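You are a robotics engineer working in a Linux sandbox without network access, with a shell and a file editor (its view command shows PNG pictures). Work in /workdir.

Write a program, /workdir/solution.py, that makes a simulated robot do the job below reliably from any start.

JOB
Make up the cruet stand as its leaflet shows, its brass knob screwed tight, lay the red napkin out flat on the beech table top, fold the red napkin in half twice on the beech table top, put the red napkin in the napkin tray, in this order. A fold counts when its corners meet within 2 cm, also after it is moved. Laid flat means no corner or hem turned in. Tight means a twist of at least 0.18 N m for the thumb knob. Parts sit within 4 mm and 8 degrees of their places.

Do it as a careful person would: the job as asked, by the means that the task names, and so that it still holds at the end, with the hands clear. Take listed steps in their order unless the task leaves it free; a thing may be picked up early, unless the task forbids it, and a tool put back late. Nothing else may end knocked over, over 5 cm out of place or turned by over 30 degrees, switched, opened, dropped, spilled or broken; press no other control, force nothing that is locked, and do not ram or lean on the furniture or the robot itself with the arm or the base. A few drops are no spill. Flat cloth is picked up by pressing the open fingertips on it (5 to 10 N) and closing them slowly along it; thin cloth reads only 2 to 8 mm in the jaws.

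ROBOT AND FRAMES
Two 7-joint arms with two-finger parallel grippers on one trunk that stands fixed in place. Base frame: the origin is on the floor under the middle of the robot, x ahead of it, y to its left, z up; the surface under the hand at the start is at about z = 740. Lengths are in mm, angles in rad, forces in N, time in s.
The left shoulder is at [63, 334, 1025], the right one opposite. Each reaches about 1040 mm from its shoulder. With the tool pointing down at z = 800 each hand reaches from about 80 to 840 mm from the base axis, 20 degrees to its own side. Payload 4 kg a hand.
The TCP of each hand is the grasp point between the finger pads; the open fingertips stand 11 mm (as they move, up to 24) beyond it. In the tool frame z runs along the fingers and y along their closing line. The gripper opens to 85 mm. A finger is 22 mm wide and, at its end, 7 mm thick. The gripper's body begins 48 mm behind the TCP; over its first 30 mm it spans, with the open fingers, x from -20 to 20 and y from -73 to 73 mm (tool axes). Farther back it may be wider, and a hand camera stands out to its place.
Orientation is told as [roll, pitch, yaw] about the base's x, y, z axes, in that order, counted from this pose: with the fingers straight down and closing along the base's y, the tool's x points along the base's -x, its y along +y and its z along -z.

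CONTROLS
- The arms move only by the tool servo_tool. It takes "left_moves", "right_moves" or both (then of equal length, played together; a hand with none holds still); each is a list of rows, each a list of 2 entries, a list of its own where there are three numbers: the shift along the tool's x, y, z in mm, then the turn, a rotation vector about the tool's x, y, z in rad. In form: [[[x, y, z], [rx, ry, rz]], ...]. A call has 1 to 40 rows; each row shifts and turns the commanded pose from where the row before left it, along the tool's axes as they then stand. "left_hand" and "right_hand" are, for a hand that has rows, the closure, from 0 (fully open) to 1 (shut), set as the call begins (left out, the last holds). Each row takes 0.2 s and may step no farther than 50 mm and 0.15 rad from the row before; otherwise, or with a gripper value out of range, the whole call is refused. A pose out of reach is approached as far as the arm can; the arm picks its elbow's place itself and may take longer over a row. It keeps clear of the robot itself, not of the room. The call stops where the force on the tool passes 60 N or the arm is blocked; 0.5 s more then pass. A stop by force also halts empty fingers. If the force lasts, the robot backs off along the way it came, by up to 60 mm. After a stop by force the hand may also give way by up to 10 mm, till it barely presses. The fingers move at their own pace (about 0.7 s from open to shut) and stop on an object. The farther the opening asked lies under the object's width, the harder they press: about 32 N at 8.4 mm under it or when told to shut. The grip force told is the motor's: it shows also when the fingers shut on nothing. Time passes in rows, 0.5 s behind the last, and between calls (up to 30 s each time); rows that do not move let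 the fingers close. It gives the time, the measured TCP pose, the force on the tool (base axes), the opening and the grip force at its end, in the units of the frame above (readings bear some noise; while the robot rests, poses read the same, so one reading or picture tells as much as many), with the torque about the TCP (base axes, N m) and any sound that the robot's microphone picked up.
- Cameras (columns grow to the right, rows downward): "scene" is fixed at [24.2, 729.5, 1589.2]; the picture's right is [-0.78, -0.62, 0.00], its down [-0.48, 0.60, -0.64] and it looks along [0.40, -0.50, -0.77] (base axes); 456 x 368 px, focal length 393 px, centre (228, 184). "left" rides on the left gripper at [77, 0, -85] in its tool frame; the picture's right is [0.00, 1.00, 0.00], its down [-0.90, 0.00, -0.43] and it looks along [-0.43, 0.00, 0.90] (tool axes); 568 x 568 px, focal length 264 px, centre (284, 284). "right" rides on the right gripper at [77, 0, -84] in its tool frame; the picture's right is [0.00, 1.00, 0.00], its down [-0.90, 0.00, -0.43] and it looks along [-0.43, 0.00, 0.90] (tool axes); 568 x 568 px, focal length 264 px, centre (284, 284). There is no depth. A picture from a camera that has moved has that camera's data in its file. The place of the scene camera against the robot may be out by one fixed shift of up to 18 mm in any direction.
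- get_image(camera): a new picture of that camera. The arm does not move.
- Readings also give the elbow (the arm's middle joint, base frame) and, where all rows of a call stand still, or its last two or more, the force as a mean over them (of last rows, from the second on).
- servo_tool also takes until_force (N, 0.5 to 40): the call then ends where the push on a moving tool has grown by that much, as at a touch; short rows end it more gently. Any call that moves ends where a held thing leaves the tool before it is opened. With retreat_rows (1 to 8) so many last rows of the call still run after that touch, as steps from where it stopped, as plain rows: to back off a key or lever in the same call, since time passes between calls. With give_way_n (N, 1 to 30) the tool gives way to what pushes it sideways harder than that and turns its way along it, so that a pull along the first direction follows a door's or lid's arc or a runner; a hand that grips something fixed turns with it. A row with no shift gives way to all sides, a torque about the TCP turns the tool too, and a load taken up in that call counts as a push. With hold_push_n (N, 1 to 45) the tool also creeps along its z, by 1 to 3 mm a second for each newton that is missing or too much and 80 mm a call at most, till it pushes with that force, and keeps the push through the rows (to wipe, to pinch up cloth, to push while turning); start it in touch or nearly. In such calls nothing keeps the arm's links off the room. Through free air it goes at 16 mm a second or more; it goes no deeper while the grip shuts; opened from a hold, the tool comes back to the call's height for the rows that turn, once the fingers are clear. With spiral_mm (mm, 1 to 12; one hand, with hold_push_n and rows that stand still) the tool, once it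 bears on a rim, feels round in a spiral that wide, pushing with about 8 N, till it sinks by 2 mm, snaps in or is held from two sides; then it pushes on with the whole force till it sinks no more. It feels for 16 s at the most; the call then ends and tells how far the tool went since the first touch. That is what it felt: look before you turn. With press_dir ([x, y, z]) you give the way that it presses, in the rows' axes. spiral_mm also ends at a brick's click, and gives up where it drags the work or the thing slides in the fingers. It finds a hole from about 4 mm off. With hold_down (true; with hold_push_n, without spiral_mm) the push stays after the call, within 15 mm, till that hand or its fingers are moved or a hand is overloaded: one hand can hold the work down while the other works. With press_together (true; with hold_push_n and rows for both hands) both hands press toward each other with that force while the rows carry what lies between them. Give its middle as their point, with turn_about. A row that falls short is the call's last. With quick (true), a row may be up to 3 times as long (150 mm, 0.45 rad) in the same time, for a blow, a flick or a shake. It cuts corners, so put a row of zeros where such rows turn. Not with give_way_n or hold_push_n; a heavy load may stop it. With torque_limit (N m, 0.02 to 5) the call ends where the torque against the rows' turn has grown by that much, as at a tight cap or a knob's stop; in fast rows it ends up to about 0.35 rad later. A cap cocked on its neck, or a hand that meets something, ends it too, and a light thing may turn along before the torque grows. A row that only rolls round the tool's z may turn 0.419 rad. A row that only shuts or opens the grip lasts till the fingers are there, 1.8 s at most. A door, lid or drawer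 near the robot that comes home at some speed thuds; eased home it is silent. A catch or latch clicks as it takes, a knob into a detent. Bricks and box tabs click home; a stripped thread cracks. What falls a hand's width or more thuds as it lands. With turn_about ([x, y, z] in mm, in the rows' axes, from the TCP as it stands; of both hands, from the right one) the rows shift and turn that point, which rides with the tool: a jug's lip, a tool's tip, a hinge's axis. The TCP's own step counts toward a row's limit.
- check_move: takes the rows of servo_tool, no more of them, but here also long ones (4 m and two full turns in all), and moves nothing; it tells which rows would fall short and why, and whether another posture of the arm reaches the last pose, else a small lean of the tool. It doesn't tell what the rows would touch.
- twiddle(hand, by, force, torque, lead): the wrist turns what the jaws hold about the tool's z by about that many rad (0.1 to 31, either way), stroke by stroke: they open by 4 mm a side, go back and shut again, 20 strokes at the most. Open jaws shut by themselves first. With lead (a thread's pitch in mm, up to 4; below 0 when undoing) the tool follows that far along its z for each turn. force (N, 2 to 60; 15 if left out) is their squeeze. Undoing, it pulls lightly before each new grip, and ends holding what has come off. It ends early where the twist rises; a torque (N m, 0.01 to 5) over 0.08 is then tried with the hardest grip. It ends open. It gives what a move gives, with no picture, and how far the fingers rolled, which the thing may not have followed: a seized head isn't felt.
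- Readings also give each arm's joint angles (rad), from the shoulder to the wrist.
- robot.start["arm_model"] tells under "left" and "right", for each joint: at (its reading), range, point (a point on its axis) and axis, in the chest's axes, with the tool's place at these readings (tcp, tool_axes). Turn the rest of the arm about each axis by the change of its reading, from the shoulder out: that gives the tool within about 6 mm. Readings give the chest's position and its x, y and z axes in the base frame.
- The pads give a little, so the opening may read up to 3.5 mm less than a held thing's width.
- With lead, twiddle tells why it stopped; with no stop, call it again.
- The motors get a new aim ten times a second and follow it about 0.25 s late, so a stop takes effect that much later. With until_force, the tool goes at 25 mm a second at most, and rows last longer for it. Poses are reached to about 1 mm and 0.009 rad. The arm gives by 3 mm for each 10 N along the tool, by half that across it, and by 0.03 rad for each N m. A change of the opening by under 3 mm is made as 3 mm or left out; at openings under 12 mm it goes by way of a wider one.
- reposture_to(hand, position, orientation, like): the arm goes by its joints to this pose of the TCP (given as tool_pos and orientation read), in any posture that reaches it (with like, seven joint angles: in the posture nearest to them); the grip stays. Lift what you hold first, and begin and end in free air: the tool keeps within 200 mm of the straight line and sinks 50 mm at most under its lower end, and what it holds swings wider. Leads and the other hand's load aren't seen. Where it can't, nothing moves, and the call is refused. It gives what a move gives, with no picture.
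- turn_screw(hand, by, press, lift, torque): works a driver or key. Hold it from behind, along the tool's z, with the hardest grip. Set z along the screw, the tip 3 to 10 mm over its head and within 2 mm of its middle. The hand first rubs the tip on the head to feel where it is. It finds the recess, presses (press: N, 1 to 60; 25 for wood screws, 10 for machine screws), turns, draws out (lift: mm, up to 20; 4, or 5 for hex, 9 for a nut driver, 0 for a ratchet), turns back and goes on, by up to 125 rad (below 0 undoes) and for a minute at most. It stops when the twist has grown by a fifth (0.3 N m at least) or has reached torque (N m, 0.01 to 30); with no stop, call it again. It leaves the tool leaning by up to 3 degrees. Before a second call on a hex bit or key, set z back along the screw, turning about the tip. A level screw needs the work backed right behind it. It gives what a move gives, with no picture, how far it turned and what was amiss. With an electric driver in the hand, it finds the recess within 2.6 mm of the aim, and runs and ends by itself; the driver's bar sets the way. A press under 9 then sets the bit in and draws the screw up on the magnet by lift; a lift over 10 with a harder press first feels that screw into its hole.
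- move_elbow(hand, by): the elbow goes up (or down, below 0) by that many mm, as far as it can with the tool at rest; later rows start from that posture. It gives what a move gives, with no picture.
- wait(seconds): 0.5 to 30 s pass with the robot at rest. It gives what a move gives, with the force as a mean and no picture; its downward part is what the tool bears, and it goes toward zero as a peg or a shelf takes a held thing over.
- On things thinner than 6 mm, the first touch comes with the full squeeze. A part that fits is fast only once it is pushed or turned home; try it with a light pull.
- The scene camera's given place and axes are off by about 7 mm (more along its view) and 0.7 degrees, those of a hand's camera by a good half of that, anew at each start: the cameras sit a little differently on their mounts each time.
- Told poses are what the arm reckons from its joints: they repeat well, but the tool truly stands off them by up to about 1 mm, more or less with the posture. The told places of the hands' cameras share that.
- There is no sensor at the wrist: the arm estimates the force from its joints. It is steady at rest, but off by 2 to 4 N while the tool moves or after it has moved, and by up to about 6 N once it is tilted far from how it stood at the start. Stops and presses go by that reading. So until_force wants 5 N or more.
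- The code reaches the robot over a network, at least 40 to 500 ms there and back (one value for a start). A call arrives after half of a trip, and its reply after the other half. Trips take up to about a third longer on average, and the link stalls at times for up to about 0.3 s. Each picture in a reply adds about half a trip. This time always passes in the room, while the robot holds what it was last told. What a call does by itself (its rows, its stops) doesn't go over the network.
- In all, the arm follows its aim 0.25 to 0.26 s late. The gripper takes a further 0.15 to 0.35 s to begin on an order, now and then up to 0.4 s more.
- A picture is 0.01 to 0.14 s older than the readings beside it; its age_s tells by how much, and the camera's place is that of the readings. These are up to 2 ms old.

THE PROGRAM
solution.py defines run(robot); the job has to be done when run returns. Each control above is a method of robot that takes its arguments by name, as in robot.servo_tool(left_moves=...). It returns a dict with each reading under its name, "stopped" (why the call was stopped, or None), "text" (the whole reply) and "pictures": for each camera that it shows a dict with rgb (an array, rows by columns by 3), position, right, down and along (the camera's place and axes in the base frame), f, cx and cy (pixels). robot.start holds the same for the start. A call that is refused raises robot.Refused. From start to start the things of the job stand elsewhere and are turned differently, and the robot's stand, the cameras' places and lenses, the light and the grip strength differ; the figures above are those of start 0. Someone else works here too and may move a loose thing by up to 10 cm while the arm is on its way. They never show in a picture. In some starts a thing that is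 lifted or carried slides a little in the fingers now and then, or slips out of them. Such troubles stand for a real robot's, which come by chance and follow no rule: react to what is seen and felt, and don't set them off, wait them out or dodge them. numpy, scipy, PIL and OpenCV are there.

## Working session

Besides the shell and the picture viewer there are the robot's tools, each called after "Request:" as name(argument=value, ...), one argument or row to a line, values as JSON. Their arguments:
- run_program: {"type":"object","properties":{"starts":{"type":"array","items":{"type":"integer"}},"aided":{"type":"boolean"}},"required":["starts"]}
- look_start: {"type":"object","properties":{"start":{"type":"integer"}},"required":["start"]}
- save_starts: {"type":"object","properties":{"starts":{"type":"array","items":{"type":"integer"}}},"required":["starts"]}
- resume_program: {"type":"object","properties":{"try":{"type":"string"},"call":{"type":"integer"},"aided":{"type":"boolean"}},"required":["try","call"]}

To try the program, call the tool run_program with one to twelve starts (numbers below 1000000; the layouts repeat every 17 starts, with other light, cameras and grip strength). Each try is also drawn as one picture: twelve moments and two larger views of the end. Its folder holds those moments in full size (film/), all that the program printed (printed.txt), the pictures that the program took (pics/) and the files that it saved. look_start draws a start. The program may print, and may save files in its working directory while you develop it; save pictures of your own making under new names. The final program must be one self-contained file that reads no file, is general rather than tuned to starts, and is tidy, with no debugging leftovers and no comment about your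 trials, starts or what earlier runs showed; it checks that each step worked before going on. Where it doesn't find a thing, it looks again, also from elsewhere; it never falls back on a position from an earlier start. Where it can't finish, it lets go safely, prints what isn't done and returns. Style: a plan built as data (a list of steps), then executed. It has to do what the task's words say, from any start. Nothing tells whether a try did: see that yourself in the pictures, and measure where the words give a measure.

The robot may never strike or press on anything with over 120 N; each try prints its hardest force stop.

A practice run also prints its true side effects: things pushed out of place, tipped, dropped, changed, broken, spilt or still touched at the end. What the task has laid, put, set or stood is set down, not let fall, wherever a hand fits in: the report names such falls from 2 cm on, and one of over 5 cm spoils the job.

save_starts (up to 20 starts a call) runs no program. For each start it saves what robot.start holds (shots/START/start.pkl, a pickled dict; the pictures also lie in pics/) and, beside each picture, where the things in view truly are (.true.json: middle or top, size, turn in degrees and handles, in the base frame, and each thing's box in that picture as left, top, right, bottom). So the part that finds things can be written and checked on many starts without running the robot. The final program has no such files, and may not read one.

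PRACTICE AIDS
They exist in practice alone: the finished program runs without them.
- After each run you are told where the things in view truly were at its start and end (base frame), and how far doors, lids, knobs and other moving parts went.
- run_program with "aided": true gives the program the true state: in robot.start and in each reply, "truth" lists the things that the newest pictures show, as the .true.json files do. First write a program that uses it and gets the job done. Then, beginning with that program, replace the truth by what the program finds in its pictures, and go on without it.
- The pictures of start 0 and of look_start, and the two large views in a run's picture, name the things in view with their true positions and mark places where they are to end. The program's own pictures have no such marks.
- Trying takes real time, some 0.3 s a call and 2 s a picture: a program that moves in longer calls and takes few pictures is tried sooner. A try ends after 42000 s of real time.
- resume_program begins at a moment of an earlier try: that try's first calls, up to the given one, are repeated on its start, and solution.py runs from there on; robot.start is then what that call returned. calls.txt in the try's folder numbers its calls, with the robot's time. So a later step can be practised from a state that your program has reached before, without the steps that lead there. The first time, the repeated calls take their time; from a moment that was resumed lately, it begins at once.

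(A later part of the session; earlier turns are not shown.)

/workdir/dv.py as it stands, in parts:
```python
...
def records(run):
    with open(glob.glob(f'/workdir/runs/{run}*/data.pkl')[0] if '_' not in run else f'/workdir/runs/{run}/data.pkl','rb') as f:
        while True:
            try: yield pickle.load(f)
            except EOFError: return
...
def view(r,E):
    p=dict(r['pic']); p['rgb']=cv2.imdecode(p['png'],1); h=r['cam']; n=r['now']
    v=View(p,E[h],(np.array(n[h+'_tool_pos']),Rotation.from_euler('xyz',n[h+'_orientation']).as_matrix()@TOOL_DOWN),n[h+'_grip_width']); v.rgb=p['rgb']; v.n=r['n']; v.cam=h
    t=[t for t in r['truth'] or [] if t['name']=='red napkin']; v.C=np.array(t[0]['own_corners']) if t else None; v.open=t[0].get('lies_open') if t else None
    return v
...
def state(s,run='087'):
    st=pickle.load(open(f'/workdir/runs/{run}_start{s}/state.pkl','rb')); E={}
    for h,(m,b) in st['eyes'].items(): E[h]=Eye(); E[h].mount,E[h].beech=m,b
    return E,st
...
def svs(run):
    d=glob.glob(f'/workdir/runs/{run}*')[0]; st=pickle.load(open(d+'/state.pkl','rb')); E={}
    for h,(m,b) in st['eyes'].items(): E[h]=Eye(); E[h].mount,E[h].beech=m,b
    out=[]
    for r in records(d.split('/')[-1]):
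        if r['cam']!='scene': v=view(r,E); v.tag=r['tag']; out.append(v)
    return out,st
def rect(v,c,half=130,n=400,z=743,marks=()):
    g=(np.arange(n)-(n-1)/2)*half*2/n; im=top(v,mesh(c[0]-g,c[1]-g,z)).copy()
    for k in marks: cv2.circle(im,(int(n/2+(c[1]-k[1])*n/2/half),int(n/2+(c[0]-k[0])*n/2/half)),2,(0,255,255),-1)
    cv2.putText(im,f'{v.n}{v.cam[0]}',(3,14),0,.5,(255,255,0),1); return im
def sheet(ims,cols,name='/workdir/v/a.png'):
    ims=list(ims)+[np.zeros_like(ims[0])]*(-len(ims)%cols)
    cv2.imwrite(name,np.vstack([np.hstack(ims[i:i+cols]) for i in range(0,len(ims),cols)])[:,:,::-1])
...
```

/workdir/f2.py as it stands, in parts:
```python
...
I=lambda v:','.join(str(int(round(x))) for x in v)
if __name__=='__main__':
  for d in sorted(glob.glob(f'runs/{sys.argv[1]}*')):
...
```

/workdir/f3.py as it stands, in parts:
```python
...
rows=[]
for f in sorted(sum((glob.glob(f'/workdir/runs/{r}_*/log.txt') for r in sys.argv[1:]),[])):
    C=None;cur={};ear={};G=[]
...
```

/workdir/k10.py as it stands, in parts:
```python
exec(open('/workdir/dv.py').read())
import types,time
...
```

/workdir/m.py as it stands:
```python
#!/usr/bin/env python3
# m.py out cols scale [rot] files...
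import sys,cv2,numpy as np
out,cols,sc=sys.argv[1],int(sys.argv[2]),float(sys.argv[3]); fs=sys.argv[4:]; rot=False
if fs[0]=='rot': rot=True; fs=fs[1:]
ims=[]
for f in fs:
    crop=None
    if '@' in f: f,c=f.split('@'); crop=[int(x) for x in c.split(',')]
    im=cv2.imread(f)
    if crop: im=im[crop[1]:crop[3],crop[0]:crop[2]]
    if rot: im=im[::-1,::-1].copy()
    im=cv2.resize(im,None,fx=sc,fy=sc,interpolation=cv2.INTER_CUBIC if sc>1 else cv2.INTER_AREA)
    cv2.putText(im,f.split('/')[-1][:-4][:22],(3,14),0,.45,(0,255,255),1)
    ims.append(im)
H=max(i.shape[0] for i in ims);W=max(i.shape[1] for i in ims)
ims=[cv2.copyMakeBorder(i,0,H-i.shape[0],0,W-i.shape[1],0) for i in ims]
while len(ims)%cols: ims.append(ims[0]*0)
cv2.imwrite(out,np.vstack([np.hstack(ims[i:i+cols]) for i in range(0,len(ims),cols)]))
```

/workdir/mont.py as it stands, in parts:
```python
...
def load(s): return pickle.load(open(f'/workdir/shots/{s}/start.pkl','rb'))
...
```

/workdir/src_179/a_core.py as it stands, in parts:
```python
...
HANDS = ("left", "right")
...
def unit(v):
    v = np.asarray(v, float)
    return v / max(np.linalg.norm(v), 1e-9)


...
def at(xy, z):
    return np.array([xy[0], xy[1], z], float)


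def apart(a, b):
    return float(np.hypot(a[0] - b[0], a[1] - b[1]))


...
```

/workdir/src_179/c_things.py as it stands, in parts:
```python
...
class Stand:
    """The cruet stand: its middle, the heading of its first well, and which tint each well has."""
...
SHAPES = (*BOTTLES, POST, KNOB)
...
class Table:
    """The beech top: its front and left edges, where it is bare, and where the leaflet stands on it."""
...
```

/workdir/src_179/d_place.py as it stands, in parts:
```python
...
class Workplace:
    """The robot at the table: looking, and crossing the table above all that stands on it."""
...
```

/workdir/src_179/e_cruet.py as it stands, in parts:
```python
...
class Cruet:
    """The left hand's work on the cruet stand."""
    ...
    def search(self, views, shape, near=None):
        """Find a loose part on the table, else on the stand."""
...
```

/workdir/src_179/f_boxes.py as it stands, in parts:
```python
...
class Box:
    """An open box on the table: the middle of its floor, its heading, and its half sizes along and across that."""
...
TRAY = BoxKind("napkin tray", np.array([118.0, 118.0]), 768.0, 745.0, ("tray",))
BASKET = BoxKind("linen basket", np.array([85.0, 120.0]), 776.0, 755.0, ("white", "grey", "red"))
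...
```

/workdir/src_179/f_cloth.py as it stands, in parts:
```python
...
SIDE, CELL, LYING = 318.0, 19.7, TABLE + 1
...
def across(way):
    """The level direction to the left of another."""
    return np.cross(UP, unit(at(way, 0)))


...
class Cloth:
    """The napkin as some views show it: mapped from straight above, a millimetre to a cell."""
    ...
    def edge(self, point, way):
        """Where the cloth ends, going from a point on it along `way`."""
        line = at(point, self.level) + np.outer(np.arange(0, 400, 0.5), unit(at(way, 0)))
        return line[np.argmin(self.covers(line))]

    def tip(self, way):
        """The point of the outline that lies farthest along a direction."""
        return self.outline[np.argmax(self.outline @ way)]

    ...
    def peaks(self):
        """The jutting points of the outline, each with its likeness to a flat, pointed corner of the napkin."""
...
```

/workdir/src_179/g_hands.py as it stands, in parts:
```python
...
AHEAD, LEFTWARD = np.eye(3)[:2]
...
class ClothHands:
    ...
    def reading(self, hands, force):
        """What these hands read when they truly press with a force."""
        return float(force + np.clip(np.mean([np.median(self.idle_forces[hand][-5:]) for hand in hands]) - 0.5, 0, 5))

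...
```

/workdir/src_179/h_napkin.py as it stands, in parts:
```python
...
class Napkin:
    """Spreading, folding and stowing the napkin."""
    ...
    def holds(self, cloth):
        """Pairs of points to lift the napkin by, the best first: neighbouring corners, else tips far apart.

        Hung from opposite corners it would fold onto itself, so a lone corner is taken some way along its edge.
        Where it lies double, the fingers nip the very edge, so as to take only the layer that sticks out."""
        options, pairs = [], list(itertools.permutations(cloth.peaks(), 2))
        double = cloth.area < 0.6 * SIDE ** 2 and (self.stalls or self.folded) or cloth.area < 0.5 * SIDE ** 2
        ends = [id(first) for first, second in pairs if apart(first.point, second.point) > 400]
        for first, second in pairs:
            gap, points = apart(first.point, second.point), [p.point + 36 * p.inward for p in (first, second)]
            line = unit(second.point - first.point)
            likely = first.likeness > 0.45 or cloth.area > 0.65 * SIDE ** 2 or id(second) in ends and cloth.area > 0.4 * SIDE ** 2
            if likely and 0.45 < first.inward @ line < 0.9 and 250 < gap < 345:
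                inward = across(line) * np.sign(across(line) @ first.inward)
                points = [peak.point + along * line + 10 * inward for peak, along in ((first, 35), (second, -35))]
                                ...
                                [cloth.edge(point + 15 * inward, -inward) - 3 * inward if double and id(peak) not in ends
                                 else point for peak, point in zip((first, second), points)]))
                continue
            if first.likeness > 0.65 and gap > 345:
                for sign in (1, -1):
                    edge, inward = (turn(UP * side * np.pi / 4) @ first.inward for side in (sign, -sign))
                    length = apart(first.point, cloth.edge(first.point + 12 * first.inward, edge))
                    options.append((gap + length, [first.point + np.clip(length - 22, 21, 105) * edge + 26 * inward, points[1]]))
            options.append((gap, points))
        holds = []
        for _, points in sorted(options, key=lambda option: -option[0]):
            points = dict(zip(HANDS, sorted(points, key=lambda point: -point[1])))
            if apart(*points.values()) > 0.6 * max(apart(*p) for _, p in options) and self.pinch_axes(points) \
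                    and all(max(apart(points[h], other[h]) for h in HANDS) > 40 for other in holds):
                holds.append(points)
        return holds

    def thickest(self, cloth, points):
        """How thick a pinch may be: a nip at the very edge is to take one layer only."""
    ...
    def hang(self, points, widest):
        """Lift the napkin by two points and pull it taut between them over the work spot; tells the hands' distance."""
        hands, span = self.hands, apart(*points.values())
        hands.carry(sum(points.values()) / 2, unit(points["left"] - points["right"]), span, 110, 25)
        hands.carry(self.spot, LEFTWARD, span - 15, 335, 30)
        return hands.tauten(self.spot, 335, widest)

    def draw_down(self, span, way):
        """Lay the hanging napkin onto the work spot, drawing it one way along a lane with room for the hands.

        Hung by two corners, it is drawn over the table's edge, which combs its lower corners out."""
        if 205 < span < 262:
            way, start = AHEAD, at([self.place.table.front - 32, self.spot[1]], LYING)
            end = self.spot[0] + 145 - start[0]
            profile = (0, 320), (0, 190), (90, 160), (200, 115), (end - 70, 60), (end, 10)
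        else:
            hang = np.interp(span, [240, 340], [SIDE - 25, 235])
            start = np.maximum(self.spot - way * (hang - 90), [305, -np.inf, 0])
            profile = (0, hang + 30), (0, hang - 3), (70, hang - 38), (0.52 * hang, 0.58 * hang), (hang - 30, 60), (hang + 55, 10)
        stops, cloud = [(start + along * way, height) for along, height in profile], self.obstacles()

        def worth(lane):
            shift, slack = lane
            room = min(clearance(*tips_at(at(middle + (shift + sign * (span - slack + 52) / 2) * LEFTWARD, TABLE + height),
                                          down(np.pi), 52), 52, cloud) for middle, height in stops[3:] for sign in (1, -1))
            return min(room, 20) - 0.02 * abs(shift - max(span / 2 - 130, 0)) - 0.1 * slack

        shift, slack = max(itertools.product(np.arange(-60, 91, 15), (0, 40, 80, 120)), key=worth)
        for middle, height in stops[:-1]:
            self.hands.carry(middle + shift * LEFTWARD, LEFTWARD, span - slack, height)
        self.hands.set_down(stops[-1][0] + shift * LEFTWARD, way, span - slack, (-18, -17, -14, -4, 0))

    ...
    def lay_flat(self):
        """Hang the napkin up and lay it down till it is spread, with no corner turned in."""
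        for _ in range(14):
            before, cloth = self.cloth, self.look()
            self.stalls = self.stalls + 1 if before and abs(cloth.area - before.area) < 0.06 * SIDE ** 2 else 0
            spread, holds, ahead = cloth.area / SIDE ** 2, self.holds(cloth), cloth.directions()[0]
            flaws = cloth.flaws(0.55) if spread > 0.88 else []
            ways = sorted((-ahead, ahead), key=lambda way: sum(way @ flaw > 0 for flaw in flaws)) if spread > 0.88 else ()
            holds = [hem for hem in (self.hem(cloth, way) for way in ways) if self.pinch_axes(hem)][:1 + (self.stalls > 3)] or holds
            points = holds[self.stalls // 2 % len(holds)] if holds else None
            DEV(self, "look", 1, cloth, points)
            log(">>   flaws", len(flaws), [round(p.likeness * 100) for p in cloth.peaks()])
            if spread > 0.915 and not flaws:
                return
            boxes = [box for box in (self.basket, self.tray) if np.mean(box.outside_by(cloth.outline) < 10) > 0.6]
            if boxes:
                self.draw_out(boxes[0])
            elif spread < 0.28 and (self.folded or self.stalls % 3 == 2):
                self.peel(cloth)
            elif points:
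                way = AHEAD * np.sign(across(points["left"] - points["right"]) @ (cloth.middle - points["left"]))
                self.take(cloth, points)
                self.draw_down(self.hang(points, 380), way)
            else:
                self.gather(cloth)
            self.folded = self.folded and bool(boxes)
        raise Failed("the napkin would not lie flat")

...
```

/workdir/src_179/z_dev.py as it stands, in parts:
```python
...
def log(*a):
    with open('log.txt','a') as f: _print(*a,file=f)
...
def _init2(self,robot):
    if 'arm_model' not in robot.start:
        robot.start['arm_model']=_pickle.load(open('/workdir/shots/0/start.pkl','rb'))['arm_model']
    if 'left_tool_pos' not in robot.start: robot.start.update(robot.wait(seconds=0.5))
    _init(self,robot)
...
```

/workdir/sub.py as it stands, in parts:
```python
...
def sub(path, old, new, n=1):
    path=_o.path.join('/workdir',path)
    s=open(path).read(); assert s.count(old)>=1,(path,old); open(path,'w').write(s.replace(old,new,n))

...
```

```bash
cd /workdir; cat src/a_core.py src/d_place.py
```

```text
"""Cruet stand and napkin: assemble the stand, then spread, fold and stow the napkin."""
import collections
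import functools
import itertools

import cv2
import numpy as np
from scipy import ndimage, optimize, spatial
from scipy.spatial.transform import Rotation

HANDS = ("left", "right")
UP = np.array([0.0, 0.0, 1.0])
TOOL_DOWN = np.diag([-1.0, 1.0, -1.0])
STILL = [[0.0, 0.0, 0.0], [0.0, 0.0, 0.0]]
FULL_OPENING = 85.0


class Failed(Exception):
    """A step did not work out; the plan may try it again."""


class OutOfReach(Failed):
    """An arm fell short of a pose."""


# ---------------------------------------------------------------- geometry

def unit(v):
    v = np.asarray(v, float)
    return v / max(np.linalg.norm(v), 1e-9)


def turn(rotvec):
    return Rotation.from_rotvec(rotvec).as_matrix()


def rotvec_of(matrix):
    return Rotation.from_matrix(matrix).as_rotvec()


def wrap(angle):
    return (angle + np.pi) % (2 * np.pi) - np.pi


def heading(angle):
    return np.array([np.cos(angle), np.sin(angle), 0.0])


def bearing(v):
    return float(np.arctan2(v[1], v[0]))


def at(xy, z):
    return np.array([xy[0], xy[1], z], float)


def apart(a, b):
    return float(np.hypot(a[0] - b[0], a[1] - b[1]))


def down(yaw=0.0, lean=0.0, toward=None):
    """Tool axes: fingers down, camera trailing behind heading `yaw`, tips leaning `toward` a heading."""
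    toward = yaw if toward is None else toward
    return turn(np.cross(heading(toward), UP) * lean) @ turn(UP * yaw) @ TOOL_DOWN


def tip_reach(opening):
    """How far the fingertips stand beyond the TCP at this opening."""
    return float(np.interp(opening, [0, 20, 36, 50, 65, 85], [24.0, 23.8, 22.5, 20.5, 17.5, 11.0]))


# ---------------------------------------------------------------- arm model

class Arm:
    """Kinematics of one arm, to foresee what it reaches and how its wrist winds up."""

    def __init__(self, model, chest):
        self.zero = np.array(model["at"])
        self.limit = np.array(model["range"])
        self.points = np.array(model["point"]) + chest
        self.axes = np.array([unit(a) for a in model["axis"]])
        self.tcp = np.array(model["tcp"]) + chest
        self.tool = Rotation.from_matrix(np.array(model["tool_axes"]).T).as_matrix()
        self.shoulder = self.points[1]

    def forward(self, q):
        spins = turn(self.axes * (q - self.zero)[:, None])
        rot, shift, points, axes = np.eye(3), np.zeros(3), [], []
        for spin, point, axis in zip(spins, self.points, self.axes):
            points.append(rot @ point + shift)
            axes.append(rot @ axis)
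            shift = shift + rot @ (point - spin @ point)
            rot = rot @ spin
        return rot @ self.tcp + shift, rot @ self.tool, np.array(points), np.array(axes)

    def follow(self, q, poses):
        """Joint angles after tracking these poses with an endless last joint, and the worst miss in mm."""
        q, worst = np.array(q, float), 0.0
        low, high = self.limit[:6, 0] + 0.05, self.limit[:6, 1] - 0.05
        low[3] = 0.25
        for position, axes in poses:
            for _ in range(8):
                p, r, points, joints = self.forward(q)
                error = np.r_[(position - p) / 300, rotvec_of(axes @ r.T)]
                if np.linalg.norm(error) < 0.004:
                    break
                jac = np.vstack([np.cross(joints, p - points).T / 300, joints.T])
                ease = np.r_[np.clip(np.minimum(q[:6] - low, high - q[:6]) / 0.3, 0.15, 1), 1]
                step = ease * (jac.T @ np.linalg.solve(jac * ease @ jac.T + 2e-3 * np.eye(6), error))
                q += step / max(1.0, np.abs(step).max() / 0.4)
                q[:6] = np.clip(q[:6], low, high)
            worst = max(worst, 300 * np.linalg.norm(error))
        return q, worst

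    def stretch(self, position, axes):
        """Share of the arm's length that it takes to put the wrist behind this pose."""
        hand = np.linalg.norm(self.tcp - self.points[5])
        length = np.linalg.norm(self.points[3] - self.points[1]) + np.linalg.norm(self.points[5] - self.points[3])
        return np.linalg.norm(position - hand * axes[:, 2] - self.shoulder) / length


# ---------------------------------------------------------------- motion

def glide(start, end, count, spin=0):
    """Poses on the straight way from one pose to another, with `spin` more full turns of the wrist."""
    swing = rotvec_of(start[1].T @ end[1])
    return [(start[0] + (end[0] - start[0]) * t, start[1] @ turn(swing * t) @ turn(UP * 2 * np.pi * spin * t))
            for t in np.arange(1, count + 1) / count]


def rows_along(start, path):
    """The servo rows that lead from a pose through these others."""
    return [[(r.T @ (position - p)).tolist(), rotvec_of(r.T @ axes).tolist()]
            for (p, r), (position, axes) in zip([start, *path], path)]


def rows_needed(start, end, step, spin=0, swing=0.14):
    twist = rotvec_of(start[1].T @ end[1])
    angle = np.hypot(np.linalg.norm(twist[:2]), twist[2] + 2 * np.pi * spin)
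    if spin:
        angle += np.linalg.norm(twist[:2])
    return int(max(1, np.ceil(np.linalg.norm(end[0] - start[0]) / step), np.ceil(angle / swing)))


class Body:
    """The robot's two hands: readings, the poses last commanded, and moves in the base frame."""

    def __init__(self, robot):
        self.robot = robot
        self.now = dict(robot.start)
        chest = np.array(self.now["chest position"], float)
        self.arms = {h: Arm(robot.start["arm_model"][h], chest) for h in HANDS}
        self.aim = {h: self.pose(h) for h in HANDS}
        self.first_joints = {h: self.joints(h) for h in HANDS}
        self.heeds_losses = True

    def pose(self, hand):
        axes = Rotation.from_euler("xyz", self.now[hand + "_orientation"]).as_matrix() @ TOOL_DOWN
        return np.array(self.now[hand + "_tool_pos"], float), axes

    def width(self, hand):
        return self.now[hand + "_grip_width"]

    def force(self, hand):
        return np.array(self.now[hand + "_wrist_force"], float)

    def joints(self, hand):
        return np.array(self.now[hand + "_joint angles"], float)

    def call(self, control, **arguments):
        try:
            reply = getattr(self.robot, control)(**arguments)
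        except self.robot.Refused as refusal:
            raise Failed(f"{control} was refused: {refusal}") from refusal
        self.now.update(reply)
        return reply

    def play(self, paths, opening=None, **options):
        """Lead the hands through these poses, one a row. Tells whether an awaited touch ended the move."""
        for hand, width in (opening or {}).items():
            options[hand + "_hand"] = float(np.clip(1 - width / FULL_OPENING, 0, 1))
        total = len(next(iter(paths.values())))
        for first in range(0, total, 40):
            moves = {}
            for hand, path in paths.items():
                moves[hand + "_moves"] = rows_along(self.aim[hand], path[first:first + 40])
                self.aim[hand] = path[first:first + 40][-1]
            reply = self.call("servo_tool", **moves, **options)
            stopped = reply["stopped"]
            for hand in paths:
                (p, r), (aim_p, aim_r) = self.pose(hand), self.aim[hand]
                miss = max(np.linalg.norm(p - aim_p), 100 * np.linalg.norm(rotvec_of(r.T @ aim_r)))
                if stopped or miss > 2.5:
                    self.aim[hand] = (p, r)
                if miss > 10 and not stopped and any(hand in key and "out of reach" in key for key in reply):
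                    raise OutOfReach(f"the {hand} hand cannot reach {np.round(aim_p)}")
            if stopped and ("spiral_mm" in options or "until_force" in options and "changed by" in stopped):
                return True
            if stopped and (self.heeds_losses or "left the tool" not in stopped):
                raise Failed(stopped)
        return False

    def reaches(self, hand, poses):
        """Ask the robot whether the hand gets through these poses from where it is."""
        reply = self.robot.check_move(**{hand + "_moves": rows_along(self.aim[hand], poses)})
        return "fall short" not in reply["text"]

    def untangle(self, hand, position, axes):
        """Bring an arm with a joint at its end into a pose by its joints, in a posture like its first."""
        self.call("reposture_to", hand=hand, position=position.tolist(), like=[*self.first_joints[hand][:6].tolist(), 0],
                  orientation=Rotation.from_matrix(axes @ TOOL_DOWN).as_euler("xyz").tolist())
        self.aim[hand] = self.pose(hand)

    def foresee(self, hand, poses):
        """Joint angles and worst miss if the hand went through these poses by the short way."""
        way, last = [], self.aim[hand]
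        for pose in poses:
            way += glide(last, pose, rows_needed(last, pose, 80, swing=0.35))
            last = pose
        return self.arms[hand].follow(self.joints(hand), way)

    def move(self, goals, step=45.0, swing=0.14, unwind=False, then=(), **options):
        """Move hands straight to {hand: (position, axes)}; with `unwind` the wrist may go the long way round."""
        goals = {h: (np.array(p, float), self.aim[h][1] if r is None else r) for h, (p, r) in goals.items()}
        spins = dict.fromkeys(goals, 0)
        if unwind:
            for hand, goal in goals.items():
                joints = np.array([self.foresee(hand, [goal, *then][:n + 1])[0] for n in range(len(then) + 1)])
                winding = joints[:, 6] + 0.85 * joints[:, 4]
                middle = (winding.max() + winding.min()) / 2
                if np.abs(joints[:, 6]).max() > 2.6 and abs(middle) > np.pi + 0.2:
                    arm = self.arms[hand]
                    spins[hand] = -int(np.sign(middle) * np.sign(arm.axes[6] @ arm.tool[:, 2]))
        count = max(rows_needed(self.aim[h], g, step, spins[h], swing) for h, g in goals.items())
        return self.play({h: glide(self.aim[h], g, count, spins[h]) for h, g in goals.items()}, **options)

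    def go(self, hand, position, axes=None, opening=None, **options):
        opening = None if opening is None else {hand: opening}
        return self.move({hand: (position, axes)}, opening=opening, **options)

    def shift(self, hand, by, **options):
        return self.go(hand, self.aim[hand][0] + np.array(by, float), **options)

    def jaws(self, hand, opening, rows=1, **options):
        return self.play({hand: [self.aim[hand]] * rows}, {hand: opening}, **options)

    def leaning(self, hand, position, axes, most=0.97):
        """These axes, with the fingers leaned away from the shoulder as far as it takes to reach a position."""
        arm = self.arms[hand]
        hinge = np.cross(heading(bearing(position - arm.shoulder)), UP)
        leaned = [turn(hinge * lean) @ axes for lean in np.arange(0, 0.9, 0.04)]
        return next((r for r in leaned if arm.stretch(position, r) < most), leaned[-1])

    def settle(self, hand, position, axes, within=0.6):
        """Trim the commanded pose till the measured one is where it should be."""
        for _ in range(4):
            p, r = self.pose(hand)
            if np.linalg.norm(position - p) < within and np.linalg.norm(rotvec_of(r.T @ axes)) < 0.008:
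                break
            aim_p, aim_r = self.aim[hand]
            self.go(hand, aim_p + 0.8 * (position - p), turn(0.8 * rotvec_of(axes @ r.T)) @ aim_r)


# ---------------------------------------------------------------- the workplace

CLEAR = ROD_TOP + 24
PARKED = {"left": np.array([400.0, 420.0, 1080.0]), "right": np.array([400.0, -420.0, 1080.0])}
EASY = {"left": down(0.6), "right": down(-0.6)}


class Workplace:
    """The robot at the table: looking, and crossing the table above all that stands on it."""

    def __init__(self, robot):
        self.body = Body(robot)
        self.eyes = {hand: Eye() for hand in HANDS}
        self.table = None

    def look(self, hand):
        picture = self.body.call("get_image", camera=hand)["pictures"][hand]
        return View(picture, self.eyes[hand], self.body.pose(hand), self.body.width(hand))

    def travel(self, hand, position, axes, level=CLEAR + 14, opening=None, then=()):
        """Cross to above a position; an empty hand that gets stuck on the way is untangled at its home."""
        try:
            self.cross(hand, position, axes, level, opening, then)
        except OutOfReach:
            if opening is None:
                raise
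            here = self.body.aim[hand][0]
            self.body.untangle(hand, at((here + PARKED[hand]) / 2, 1100), down(bearing(axes[:, 1]) - np.pi / 2))
            self.cross(hand, position, axes, level, opening, then)

    def cross(self, hand, position, axes, level, opening, then):
        """Rise to a level and cross to above a position; the hand turns only well back from the leaflet."""
        body = self.body
        here, start_axes = body.aim[hand]
        start, end = at(here, max(here[2], level)), at(position, max(position[2], level))

        def kept_back(point):
            limit = self.table.leaflet_foot - 40 + 0.37 * (point[2] - 900) if self.table else np.inf
            return np.r_[min(point[0], limit), point[1:]] if point[2] < 1040 else point

        for point, wanted, crossing in ((start, start_axes, False), (kept_back(start), start_axes, False),
                                        (kept_back(end), axes, True), (end, axes, False)):
            if crossing or np.linalg.norm(point - body.aim[hand][0]) > 1:
                body.go(hand, point, body.leaning(hand, point, wanted, 0.985), unwind=crossing,
                        opening=opening if crossing else None, then=[(position, axes), *then])

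    def view_from(self, hand, position, axes):
        self.travel(hand, position, axes, opening=FULL_OPENING)
        return self.look(hand)

    def lower(self, hand, position, axes, force=10):
        """Go down to a pose, feeling for things in the way."""
        for _ in range(3):
            before = self.body.pose(hand)[0]
            if not self.body.go(hand, position, axes, step=20, until_force=force):
                return
            if np.linalg.norm(self.body.pose(hand)[0] - before) < 6:
                break
        raise Failed(f"something is in the way of the {hand} hand")

    def withdraw(self, hand):
        """Raise an empty hand clear of the table, whatever posture it was left in."""
        position, axes = self.body.aim[hand]
        self.travel(hand, position, axes, CLEAR + 60, opening=self.body.width(hand))
        self.travel(hand, position, EASY[hand], CLEAR + 60, opening=FULL_OPENING)

    def park(self, hand):
        self.travel(hand, PARKED[hand], EASY[hand], opening=FULL_OPENING)
```

```bash
cd /workdir; cat sq.py; python3 sq.py 177 | cut -c1-700; python3 sq.py 179 | cut -c1-500
```

```text
import re,glob,sys
for f in sorted(glob.glob(f'/workdir/runs/{sys.argv[1]}_*/log.txt')):
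    o=[]
    for l in open(f):
        if m:=re.match(r'>> look call (\d+).*open (\S+)',l): o.append(f'{float(m[2])*100:.0f}')
        elif m:=re.match(r'>>   flaws ([1-9])',l): o[-1]+='f'*int(m[1])
        elif m:=re.match(r'>>   taut(\d+)',l): o.append('t'+m[1])
        elif l.startswith('>>   missed'): o.append('m')
        elif m:=re.match(r'>> RESULT(\d) (\d+)',l): o.append(f'[R{m[1]}={m[2]}]')
        elif m:=re.match(r'>> == (flat|fold2): True call (\d+) real (\d+)',l): o.append(f'<{m[1]} #{m[2]} {m[3]}min>')
        elif m:=re.match(r'!! (?:FAILED|LETGO) (.*)',l): o.append('{'+m[1].replace('the ','')[:52]+'}')
    print(f.split('/')[3][-3:],*o)
103 {put post over rod 40 stopped in row 2 (left hand): h} 33 43 m t305 65 t228 94f t230 98 <flat #456 24min> t229 [R1=15] {fold2 560 left hand cannot reach [406. -81. 785.]} {check1 574 corners of napkin do not meet} [R1=15] <fold2 #631 35min> {check2 636 corners of napkin do not meet} [R2=21] {stow 666 napkin was not found} {flat 683 napkin was not found}
104 {put rice vinegar cruet in its well 133 rice vinegar } {put rice vinegar cruet in its well 184 rice vinegar } {put rice vinegar cruet in its well 234 rice vinegar }
105 32 49 t321 53 m t186 81 t228 94f t229 99 <flat #474 28min> t229 [R1=6] {fold2 541 left hand cannot reach [233. 285. 834.]} [R1=12] {fold2 563 left hand cannot reach [235. 286. 834.]} 51 t239 93 t212 88 m t217 96f {flat 727 napkin is not in left hand} 42 t351
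106 32 m m 44 t259 70 t231 97f t229 99f t230 100f m t231 99f t233 100f t322 74 t231 95f t232
107 32 m {flat 287 stopped in row 1 (right hand): force on too} 32 52 t253 73 t228 96 <flat #406 22min> t213 {fold1 443 fingers took too much or too little of cor} 97 <flat #455 25min> t229 [R1=21] {fold2 532 right hand cannot reach [410. 250. 904.]} {left hand cannot reach [309. 381. 950.]} [R1=22] {fold2 566 right hand cannot reach [412. 251. 904.]} {left hand cannot reach [308. 378. 950.]} 51 t204 54 t233 60 t318 51 t354 46
108 32 57 t259 79 m t231 98 <flat #383 20min> m t230 [R1=31] 51 m t265 100 <flat #489 26min> m {fold1 514 fingers did not take corners cleanly} 99 <flat #526 28min> m t230 [R1=15] {fold2 620 corner does not jut over table's edge} [R1=19] {fold2 667 corner does not jut over table's edge} 52 m t232 75 t229 96 <flat #768 41min> m t230 [R1=14] {fold2 860 corner does not jut over table's edge} [R1=21]
109 32 44 t307 65 t316 61 t231 96ff t231 98f t231 98f t231 99f t231 98f t231 98f t231 98f t231 98f t231 98f t231 100 <flat #774 47min> t231
110 32 37 t317 56 t252 {flat 389 napkin is not in left hand} 94fff t230 94 t229 98f t229 97 <flat #526 29min> t216 {fold1 565 fingers took too much or too little of cor} 91 t230 100 <flat #619 35min> t228 [R1=10] {fold2 706 corner does not jut over table's edge} [R1=15] {fold2 746 corner does not jut over table's edge} 40 t248 46 t226
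111 32 46 t311 60 t230 96 <flat #432 23min> t230 [R1=53] 51 m t231 46 t230 46 t229 49 t250 36 t241 43
114 32 41 t287 61 t228 95 <flat #385 21min> t229 [R1=11] {fold2 467 left hand cannot reach [244. 304. 834.]} {check1 486 corners of napkin do not meet} [R1=15] {fold2 535 corner does not jut over table's edge} {flat 553 napkin was not found}
115 32 38 m t276 59 t228 92f t228 89 t228 94 t229 98 <flat #528 34min> t229 [R1=11] {fold2 608 right hand cannot reach [433. 380. 773.]} [R1=16] {fold2 668 corner does not jut over table's edge} 41 t248 52
118 31 44 t309 59 t227 97f t229 98f t230 95ff t230 96fff t230 93fff t321 61 t228 90 t228 94fff t227 97ff t197 97ff t225 92fff m
106 32 m 46 t236 75 t231 81 t232 84 t233 83 t357 51 m m t248 87 t232 84 t232 77 t232
107 32 41 t328 61 t211 95f t229 87 t228 81 t228 84 t228 83 m t214 80 t230 86 t229 87 t228 82 t228 81 t228
108 32 53 t265 67 m t228 81 m t213 93f m t243 96 <flat #489 26min> {fold1 509 fingers did not take corners cleanly} 95 <flat #522 27min> t230 [R1=33] 50 t205 70 m t228 99ff m t229 83 m t229 81 m t213 94f
110 32 47 t308 56 t228 91 t230 81 t216 83 m t229 84 t197 84 t200 76 t214 83 t229 78 m t228 87 t229
114 {screw knob down 107 knob is not screwed down tight} 32 46 m m t227 79 m t213 78 t232 85 t231 69 t181 87 m {flat 592 napkin is not in right hand} 32 m t305 66 t212 83 t214
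118 {put salt shaker in its well 205 stopped in row 3 (le} 31 40 t321 57 t235 82 t215 86 {flat 477 napkin is not in left hand} 40 m t218 59 t266 66 t230 83 m t214 81 t231 86 t218 81 t241 82
119 {put pepper shaker in its well 193 pepper shaker has } 32 m m 50 t319 59 t219 85 t232 84 t231 81 t202 80 t230 66 t216 83 t231 79 t230
120 33 41 t274 65 t229 89 t228 84 t229 81 t229 79 t228 82 t212 78 t321 41 t349 54 t213 60 t231
122 32 m m m m {flat 308 fingers do not get hold of napkin} 33 63 t332 58 m t347 47 t196 49 t376 42 t223 43 t212 47 t214 39 t333 35 t327 35 t315 32
129 {start knob on thread 131 thumb knob has turned in fi} 32 m 47 t310 56 m t217 94ff t231 81 t231 80 t231 80 t226 77 m t213 88 t227 88 t213 82 t327
130 32 43 t308 57 t221 88 m t262 83 t228 83 t252 62 m t230 84 t229 80 t229 84 m t227 76 t230
132 32 43 t322 {flat 313 napkin is not in left hand} 38 m {flat 357 napkin is not in right hand} 38 m {flat 408 napkin is not in right hand} 39 {flat 452 napkin is not in right hand} 35 t379 45 t343 49 t248 84 t231 84 t232 77 t310
```

```bash
cd /workdir; cat > pw.py <<'E'
import re,glob,sys
rows=[]
for run in sys.argv[1:]:
  for f in sorted(glob.glob(f'/workdir/runs/{run}_*/log.txt')):
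    cur=None;a=None
    for l in open(f):
        if m:=re.match(r'>> look call (\d+).*open (\S+)',l): a=float(m[2]); cur=None
        elif l.startswith('>>   pinched'):
            w=re.findall(r'\], ([\d.]+)\)',l)
            if len(w)==2: cur=[[float(w[0]),a,0,f],[float(w[1]),a,0,f]]; rows+=cur
        elif cur and (m:=re.search(r'FAILED.*not in the (\w+) hand',l)): cur[m[1]=='right'][2]=1; cur=None
import numpy as np
W=np.array([r[:3] for r in rows])
for lo,hi in((0,1),(1,1.3),(1.3,1.5),(1.5,1.7),(1.7,1.9),(1.9,2.2),(2.2,2.6),(2.6,3.2),(3.2,20)):
    m=(W[:,0]>=lo)&(W[:,0]<hi); h=m&(W[:,1]<.55); print(lo,hi,int(W[m,2].sum()),'/',m.sum(),' heaps',int(W[h,2].sum()),'/',h.sum())
print([(r[0],r[1],r[3][14:26]) for r in rows if r[2]])
E
python3 pw.py 158 169 177 179; ls runs/179_start122 | head -40; python3 m.py v/a.png 6 0.62 runs/179_start122/s*look.png
```

```text
0 1 1 / 6  heaps 1 / 4
1 1.3 1 / 10  heaps 1 / 6
1.3 1.5 0 / 9  heaps 0 / 5
1.5 1.7 2 / 58  heaps 1 / 35
1.7 1.9 1 / 20  heaps 0 / 13
1.9 2.2 2 / 490  heaps 0 / 56
2.2 2.6 0 / 138  heaps 0 / 51
2.6 3.2 1 / 28  heaps 0 / 19
3.2 20 3 / 65  heaps 1 / 39
[(1.5, 0.99, '158_start82/'), (2.9, 0.99, '158_start87/'), (2.0, 0.97, '169_start93/'), (4.7, 0.96, '177_start105'), (1.7, 0.56, '177_start110'), (3.6, 0.87, '179_start114'), (2.0, 0.86, '179_start118'), (10.0, 0.43, '179_start132'), (1.2, 0.38, '179_start132'), (1.6, 0.38, '179_start132'), (0.8, 0.39, '179_start132')]
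calls.txt
data.pkl
film
film.png
log.txt
pics
printed.txt
s01_look.png
s02_look.png
s03_look.png
s04_look.png
s05_look.png
s06_look.png
s07_look.png
s08_look.png
s09_look.png
s10_look.png
s11_look.png
s12_look.png
s13_look.png
solution.py
state.pkl
```

View /workdir/v/a.png

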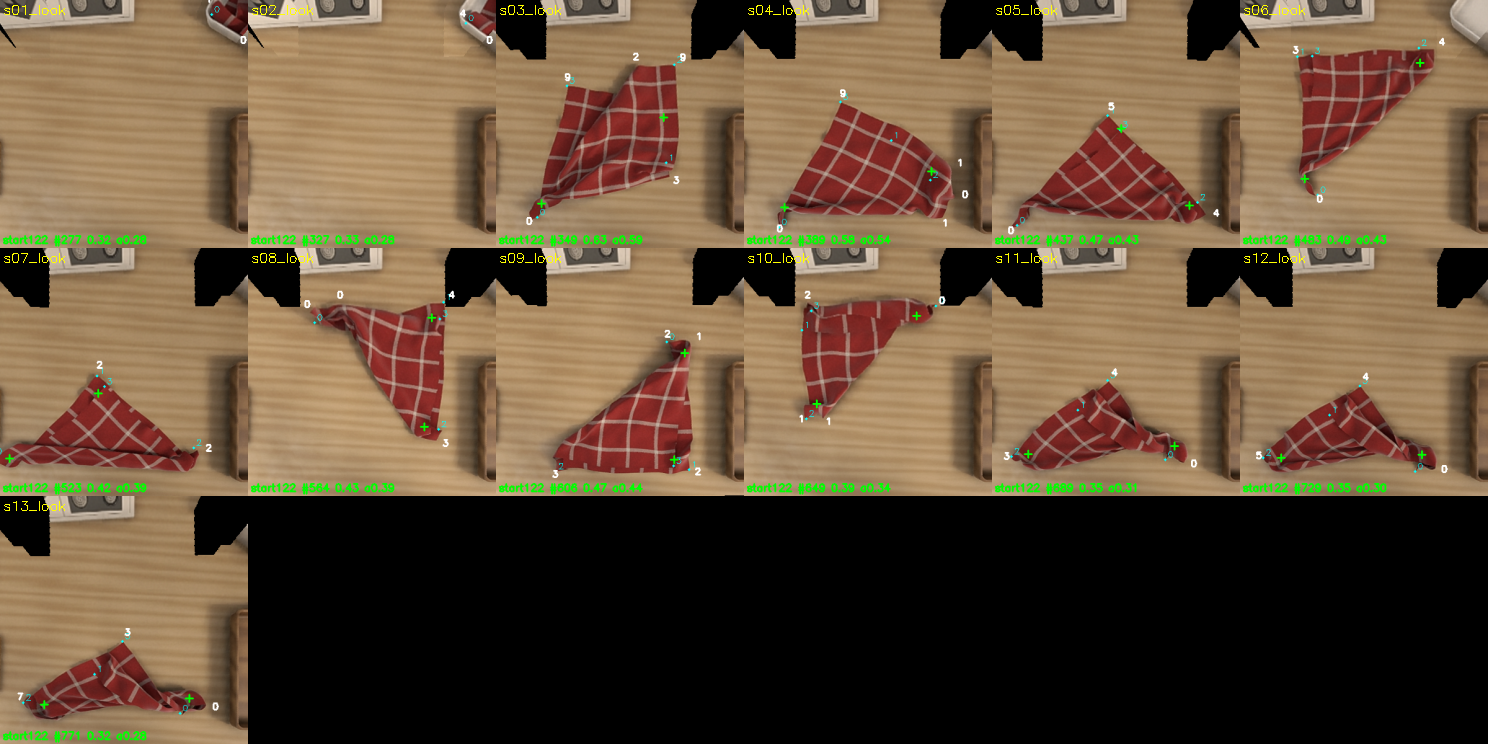

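```bash
cd /workdir
python3 - <<'E'
exec(open('/workdir/sub.py').read())
p='src/h_napkin.py'
sub(p,'''        Hung by two corners, it is drawn over the table's edge, which combs its lower corners out."""
        if 205 < span < 262:
            way, start = AHEAD, at([self.place.table.front - 32, self.spot[1]], LYING)''','''        Hung by two corners and drawn ahead, it goes over the table's edge, which combs its lower corners out."""
        if way[0] > 0 and 205 < span < 262:
            start = at([self.place.table.front - 32, self.spot[1]], LYING)''')
sub(p,'''                self.draw_down(self.hang(points, 380), way)
''','''                self.draw_down(self.hang(points, 380), AHEAD if flaws and self.stalls else way)
''')
sub(p,'''            options.append((gap, points))
        holds = []
''','''            options.append((gap, points))
        for peak, sign in itertools.product(peaks, (1, -1)):
            end = cloth.straight_end(peak.point, sign)
            length, line = apart(peak.point, end), unit(end - peak.point)
            if peak.likeness > 0.65 and 225 < length < 345 and not double:
                inward = across(line) * np.sign(across(line) @ peak.inward)
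                options.append((250 + length, [cloth.edge(peak.point + along * line + 25 * inward, -inward) + 10 * inward
                                               for along in (35, length - 15)]))
        holds = []
''')
sub(p,'''        options, pairs = [], list(itertools.permutations(cloth.peaks(), 2))
''','''        options, peaks = [], cloth.peaks()
        pairs = list(itertools.permutations(peaks, 2))
''')
sub('src/f_cloth.py','''    def tip(self, way):''','''    def straight_end(self, point, sense):
        """How far the outline runs about straight from a point of it, in one sense of going round."""
        line = np.roll(self.outline, -np.argmin(np.linalg.norm(self.outline - point, axis=1)), 0)[::4 * sense]
        bent = (n for n in range(10, len(line)) if np.abs((line[:n] - point) @ across(line[n] - point)).max() > 16)
        return line[next(bent, 10) - 4]

    def tip(self, way):''')
sub('src/g_hands.py','np.clip(np.mean([np.median(self.idle_forces[hand][-5:]) for hand in hands]) - 0.5, 0, 5)','np.clip(max(np.median(self.idle_forces[hand][-5:]) for hand in hands) - 0.5, 0, 5)')
E
cat dv.py; cat lp.py | head -30; grep -h ">> look call" runs/177_start109/log.txt | cut -c1-60 | sed -n '1p;5p;14p'
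```

```text
"""offline: exec the sources, load the hand views of a run"""
import glob,pickle,cv2,numpy as np,re
exec(''.join(open(f).read() for f in sorted(glob.glob('/workdir/src/[a-y]_*.py'))))
def records(run):
    with open(glob.glob(f'/workdir/runs/{run}*/data.pkl')[0] if '_' not in run else f'/workdir/runs/{run}/data.pkl','rb') as f:
        while True:
            try: yield pickle.load(f)
            except EOFError: return
def eyes(s):
    E={}
    st=pickle.load(open(f'/workdir/shots/{s}/start.pkl','rb'))
    for h in HANDS:
        E[h]=Eye(); ax=Rotation.from_euler('xyz',st[h+'_orientation']).as_matrix()@TOOL_DOWN
        calibrate(E[h],[View(st['pictures'][h],E[h],(np.array(st[h+'_tool_pos']),ax),85)])
    return E
def view(r,E):
    p=dict(r['pic']); p['rgb']=cv2.imdecode(p['png'],1); h=r['cam']; n=r['now']
    v=View(p,E[h],(np.array(n[h+'_tool_pos']),Rotation.from_euler('xyz',n[h+'_orientation']).as_matrix()@TOOL_DOWN),n[h+'_grip_width']); v.rgb=p['rgb']; v.n=r['n']; v.cam=h
    t=[t for t in r['truth'] or [] if t['name']=='red napkin']; v.C=np.array(t[0]['own_corners']) if t else None; v.open=t[0].get('lies_open') if t else None
    return v
def views(run,s=0):
    E=eyes(s); return [view(r,E) for r in records(run) if r['cam']!='scene']
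def top(v,pts):
    px=v.project(pts).astype(np.float32); return cv2.remap(v.rgb,px[...,0],px[...,1],cv2.INTER_LINEAR)
def up(im): return np.ascontiguousarray(im[::-1,::-1])
def state(s,run='087'):
    st=pickle.load(open(f'/workdir/runs/{run}_start{s}/state.pkl','rb')); E={}
    for h,(m,b) in st['eyes'].items(): E[h]=Eye(); E[h].mount,E[h].beech=m,b
    return E,st
def rsurvey(s):
    E,st=state(s); return [view(r,E) for r in records(f'087_start{s}') if r['tag']=='rsurvey'],st
def selfcal(run,h='left'):
    E={k:Eye() for k in HANDS}; R=[r for r in records(run) if r['cam']==h]
    vs=[view(r,E) for r in R[:7]]; calibrate(E[h],vs[:4]); stand=find_stand(vs[:4]); stand=find_stand(vs[6:7])
    refine_mount(E[h],stand,vs[:4],[v for v in vs if fit_stand([v],stand)[1]>60])
    return {r['n']:view(r,E) for r in R}
def svs(run):
    d=glob.glob(f'/workdir/runs/{run}*')[0]; st=pickle.load(open(d+'/state.pkl','rb')); E={}
    for h,(m,b) in st['eyes'].items(): E[h]=Eye(); E[h].mount,E[h].beech=m,b
    out=[]
    for r in records(d.split('/')[-1]):
        if r['cam']!='scene': v=view(r,E); v.tag=r['tag']; out.append(v)
    return out,st
def rect(v,c,half=130,n=400,z=743,marks=()):
    g=(np.arange(n)-(n-1)/2)*half*2/n; im=top(v,mesh(c[0]-g,c[1]-g,z)).copy()
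    for k in marks: cv2.circle(im,(int(n/2+(c[1]-k[1])*n/2/half),int(n/2+(c[0]-k[0])*n/2/half)),2,(0,255,255),-1)
    cv2.putText(im,f'{v.n}{v.cam[0]}',(3,14),0,.5,(255,255,0),1); return im
def sheet(ims,cols,name='/workdir/v/a.png'):
    ims=list(ims)+[np.zeros_like(ims[0])]*(-len(ims)%cols)
    cv2.imwrite(name,np.vstack([np.hstack(ims[i:i+cols]) for i in range(0,len(ims),cols)])[:,:,::-1])
def dataset(kind,pick=lambda r:True,pat='*'):
    for f in sorted(glob.glob(f'/workdir/ds/{pat}.pkl')):
        st,rs=pickle.load(open(f,'rb')); E={}
        for h,(m,b) in st['eyes'].items(): E[h]=Eye(); E[h].mount,E[h].beech=m,b
        for r in rs:
            if r['kind']==kind and pick(r):
                v=view(r,E); v.run=r['run']; v.tag=r['tag']; v.st=st; yield v
import pickle,cv2,numpy as np,sys,glob
f=open(glob.glob(f'/workdir/runs/{sys.argv[1]}*/data.pkl')[0],'rb'); D=[]
while True:
    try: D.append(pickle.load(f))
    except EOFError: break
want=[int(a) for a in sys.argv[2:]]
ims=[cv2.resize(cv2.imdecode(d['pic']['png'],1)[:,:,::-1],(568,568)) for d in ([D[i] for i in want] if want[0]<0 else [d for d in D if d['n'] in want])]
cv2.imwrite('/workdir/v/a.png',np.hstack(ims))
>> look call 267 t 712.5 open 0.32 area 0.284 [[721, -189, 7
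>> look call 414 t 939.1 open 0.96 area 0.92 [[690, 221, 741
>> look call 774 t 1518.1 open 1.0 area 0.956 [[685, 234, 74
```

```bash
cd /workdir; cat > ho.py <<'E'
exec(open('/workdir/dv.py').read())
import sys,types
def log(*a): pass
st0=pickle.load(open('/workdir/shots/0/start.pkl','rb'))
def fake(st):
    w=Workplace(types.SimpleNamespace(start=st0)); w.table=Table.__new__(Table); w.table.__dict__.update(st['table'])
    c=Cruet(w); c.stand=Stand(*st['stand']); c.board=st['board']; c.fitted=list(SHAPES)
    nk=Napkin(w,c); nk.tray,nk.basket=[Box(k,*a) for k,a in zip((TRAY,BASKET),st['boxes'])]; nk.spot=st['spot']; return nk
def one(d):
    ims=[]; run=d.split('/')[-1]
    try: V,st=svs(run)
    except Exception: return ims
    nk=fake(st); ns=[int(x) for x in re.findall(r'>> look call (\d+)',open(d+'/log.txt').read())]
    for v in V:
        if v.n in ns and v.open and 0.36<v.open<0.88:
            try: cl=Cloth([v],nk.spot,480)
            except Failed: continue
            h=nk.holds(cl); se=Cloth.straight_end; Cloth.straight_end=lambda s,p,k:p+[1,0,0]; h0=nk.holds(cl); Cloth.straight_end=se
            if h and (not h0 or max(apart(h[0][k],h0[0][k]) for k in HANDS)>1):
                c=nk.spot+[30,0,0]; im=rect(v,c,260,250); uv=lambda k:(int(125+(c[1]-k[1])*125/260),int(125+(c[0]-k[0])*125/260))
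                for k in h[0].values(): cv2.drawMarker(im,uv(k),(0,255,0),0,10,2)
                for k in (h0[0].values() if h0 else ()): cv2.drawMarker(im,uv(k),(0,0,255),1,10,2)
                for i,k in enumerate(v.C): cv2.putText(im,str(i),uv(k),0,.45,(0,255,255),1)
                ims.append(im)
    return ims
if __name__=='__main__':
    import multiprocessing as mp
    ims=sum(mp.Pool(6).map(one,sorted(sum((glob.glob(f'/workdir/runs/{r}_*') for r in sys.argv[1:]),[]))),[]); print(len(ims)); sheet(ims[:24],6)
E
nproc; time python3 ho.py 169 177 179
```

```text
2
Still running in the background as job /tmp/bash_jobs.1000/84f66e40a2ca (pid 12232).
```

View /workdir/v/a.png

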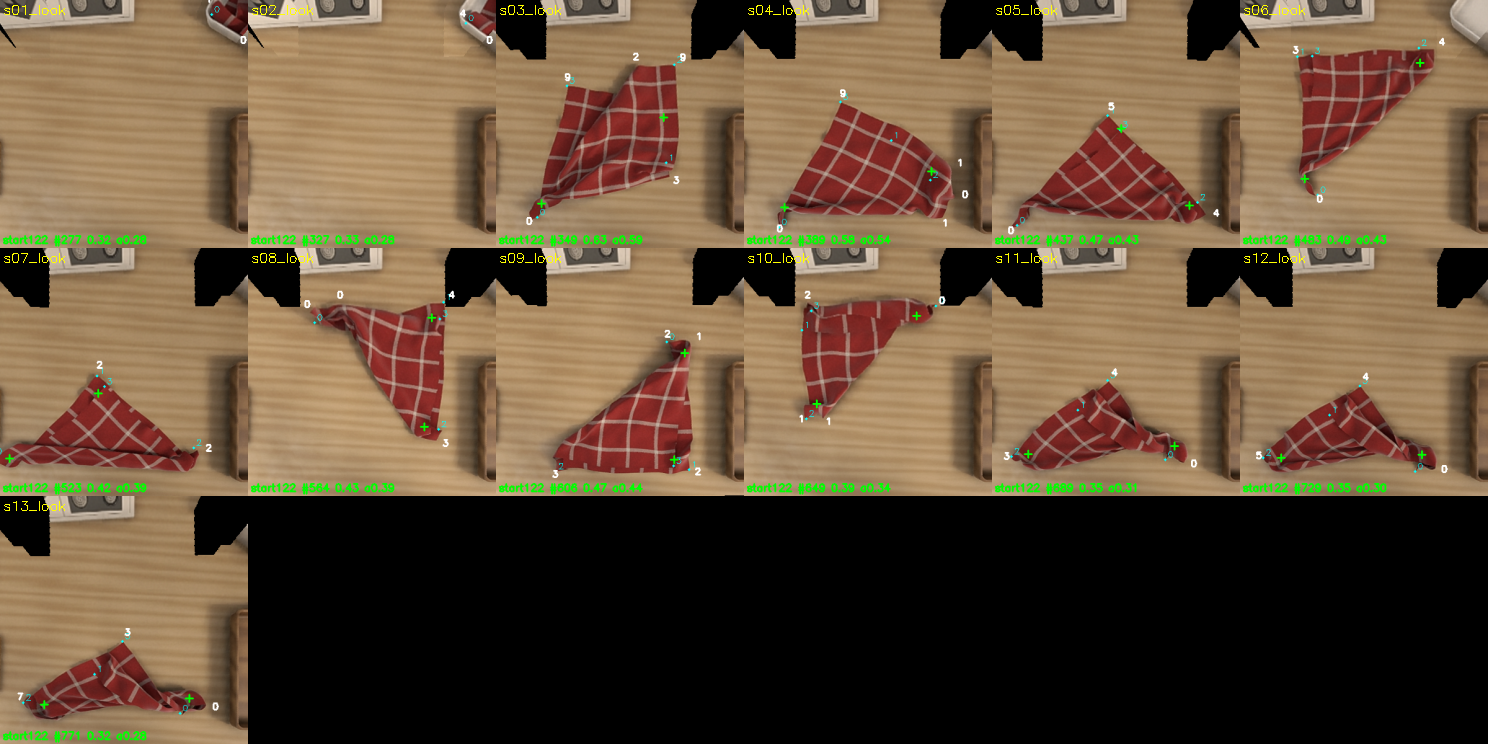

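```bash
kill -- -$(cat /tmp/bash_jobs.1000/84f66e40a2ca/pid); cd /workdir; python3 - <<'E'
s=open('ho.py').read()
s=s.replace("    try: V,st=svs(run)\n","    try: E,st=state(int(run.split('start')[1]),run[:3])\n")
s=s.replace("    for v in V:\n","    for v in (view(r,E) for r in records(run) if r['n'] in ns):\n")
s=s.replace("mp.Pool(6).map(one,","map(one,")
open('ho.py','w').write(s)
E
time timeout 100 python3 ho.py 179
```

```text
1
real	0m35.501s
user	0m34.594s
sys	0m0.773s
```

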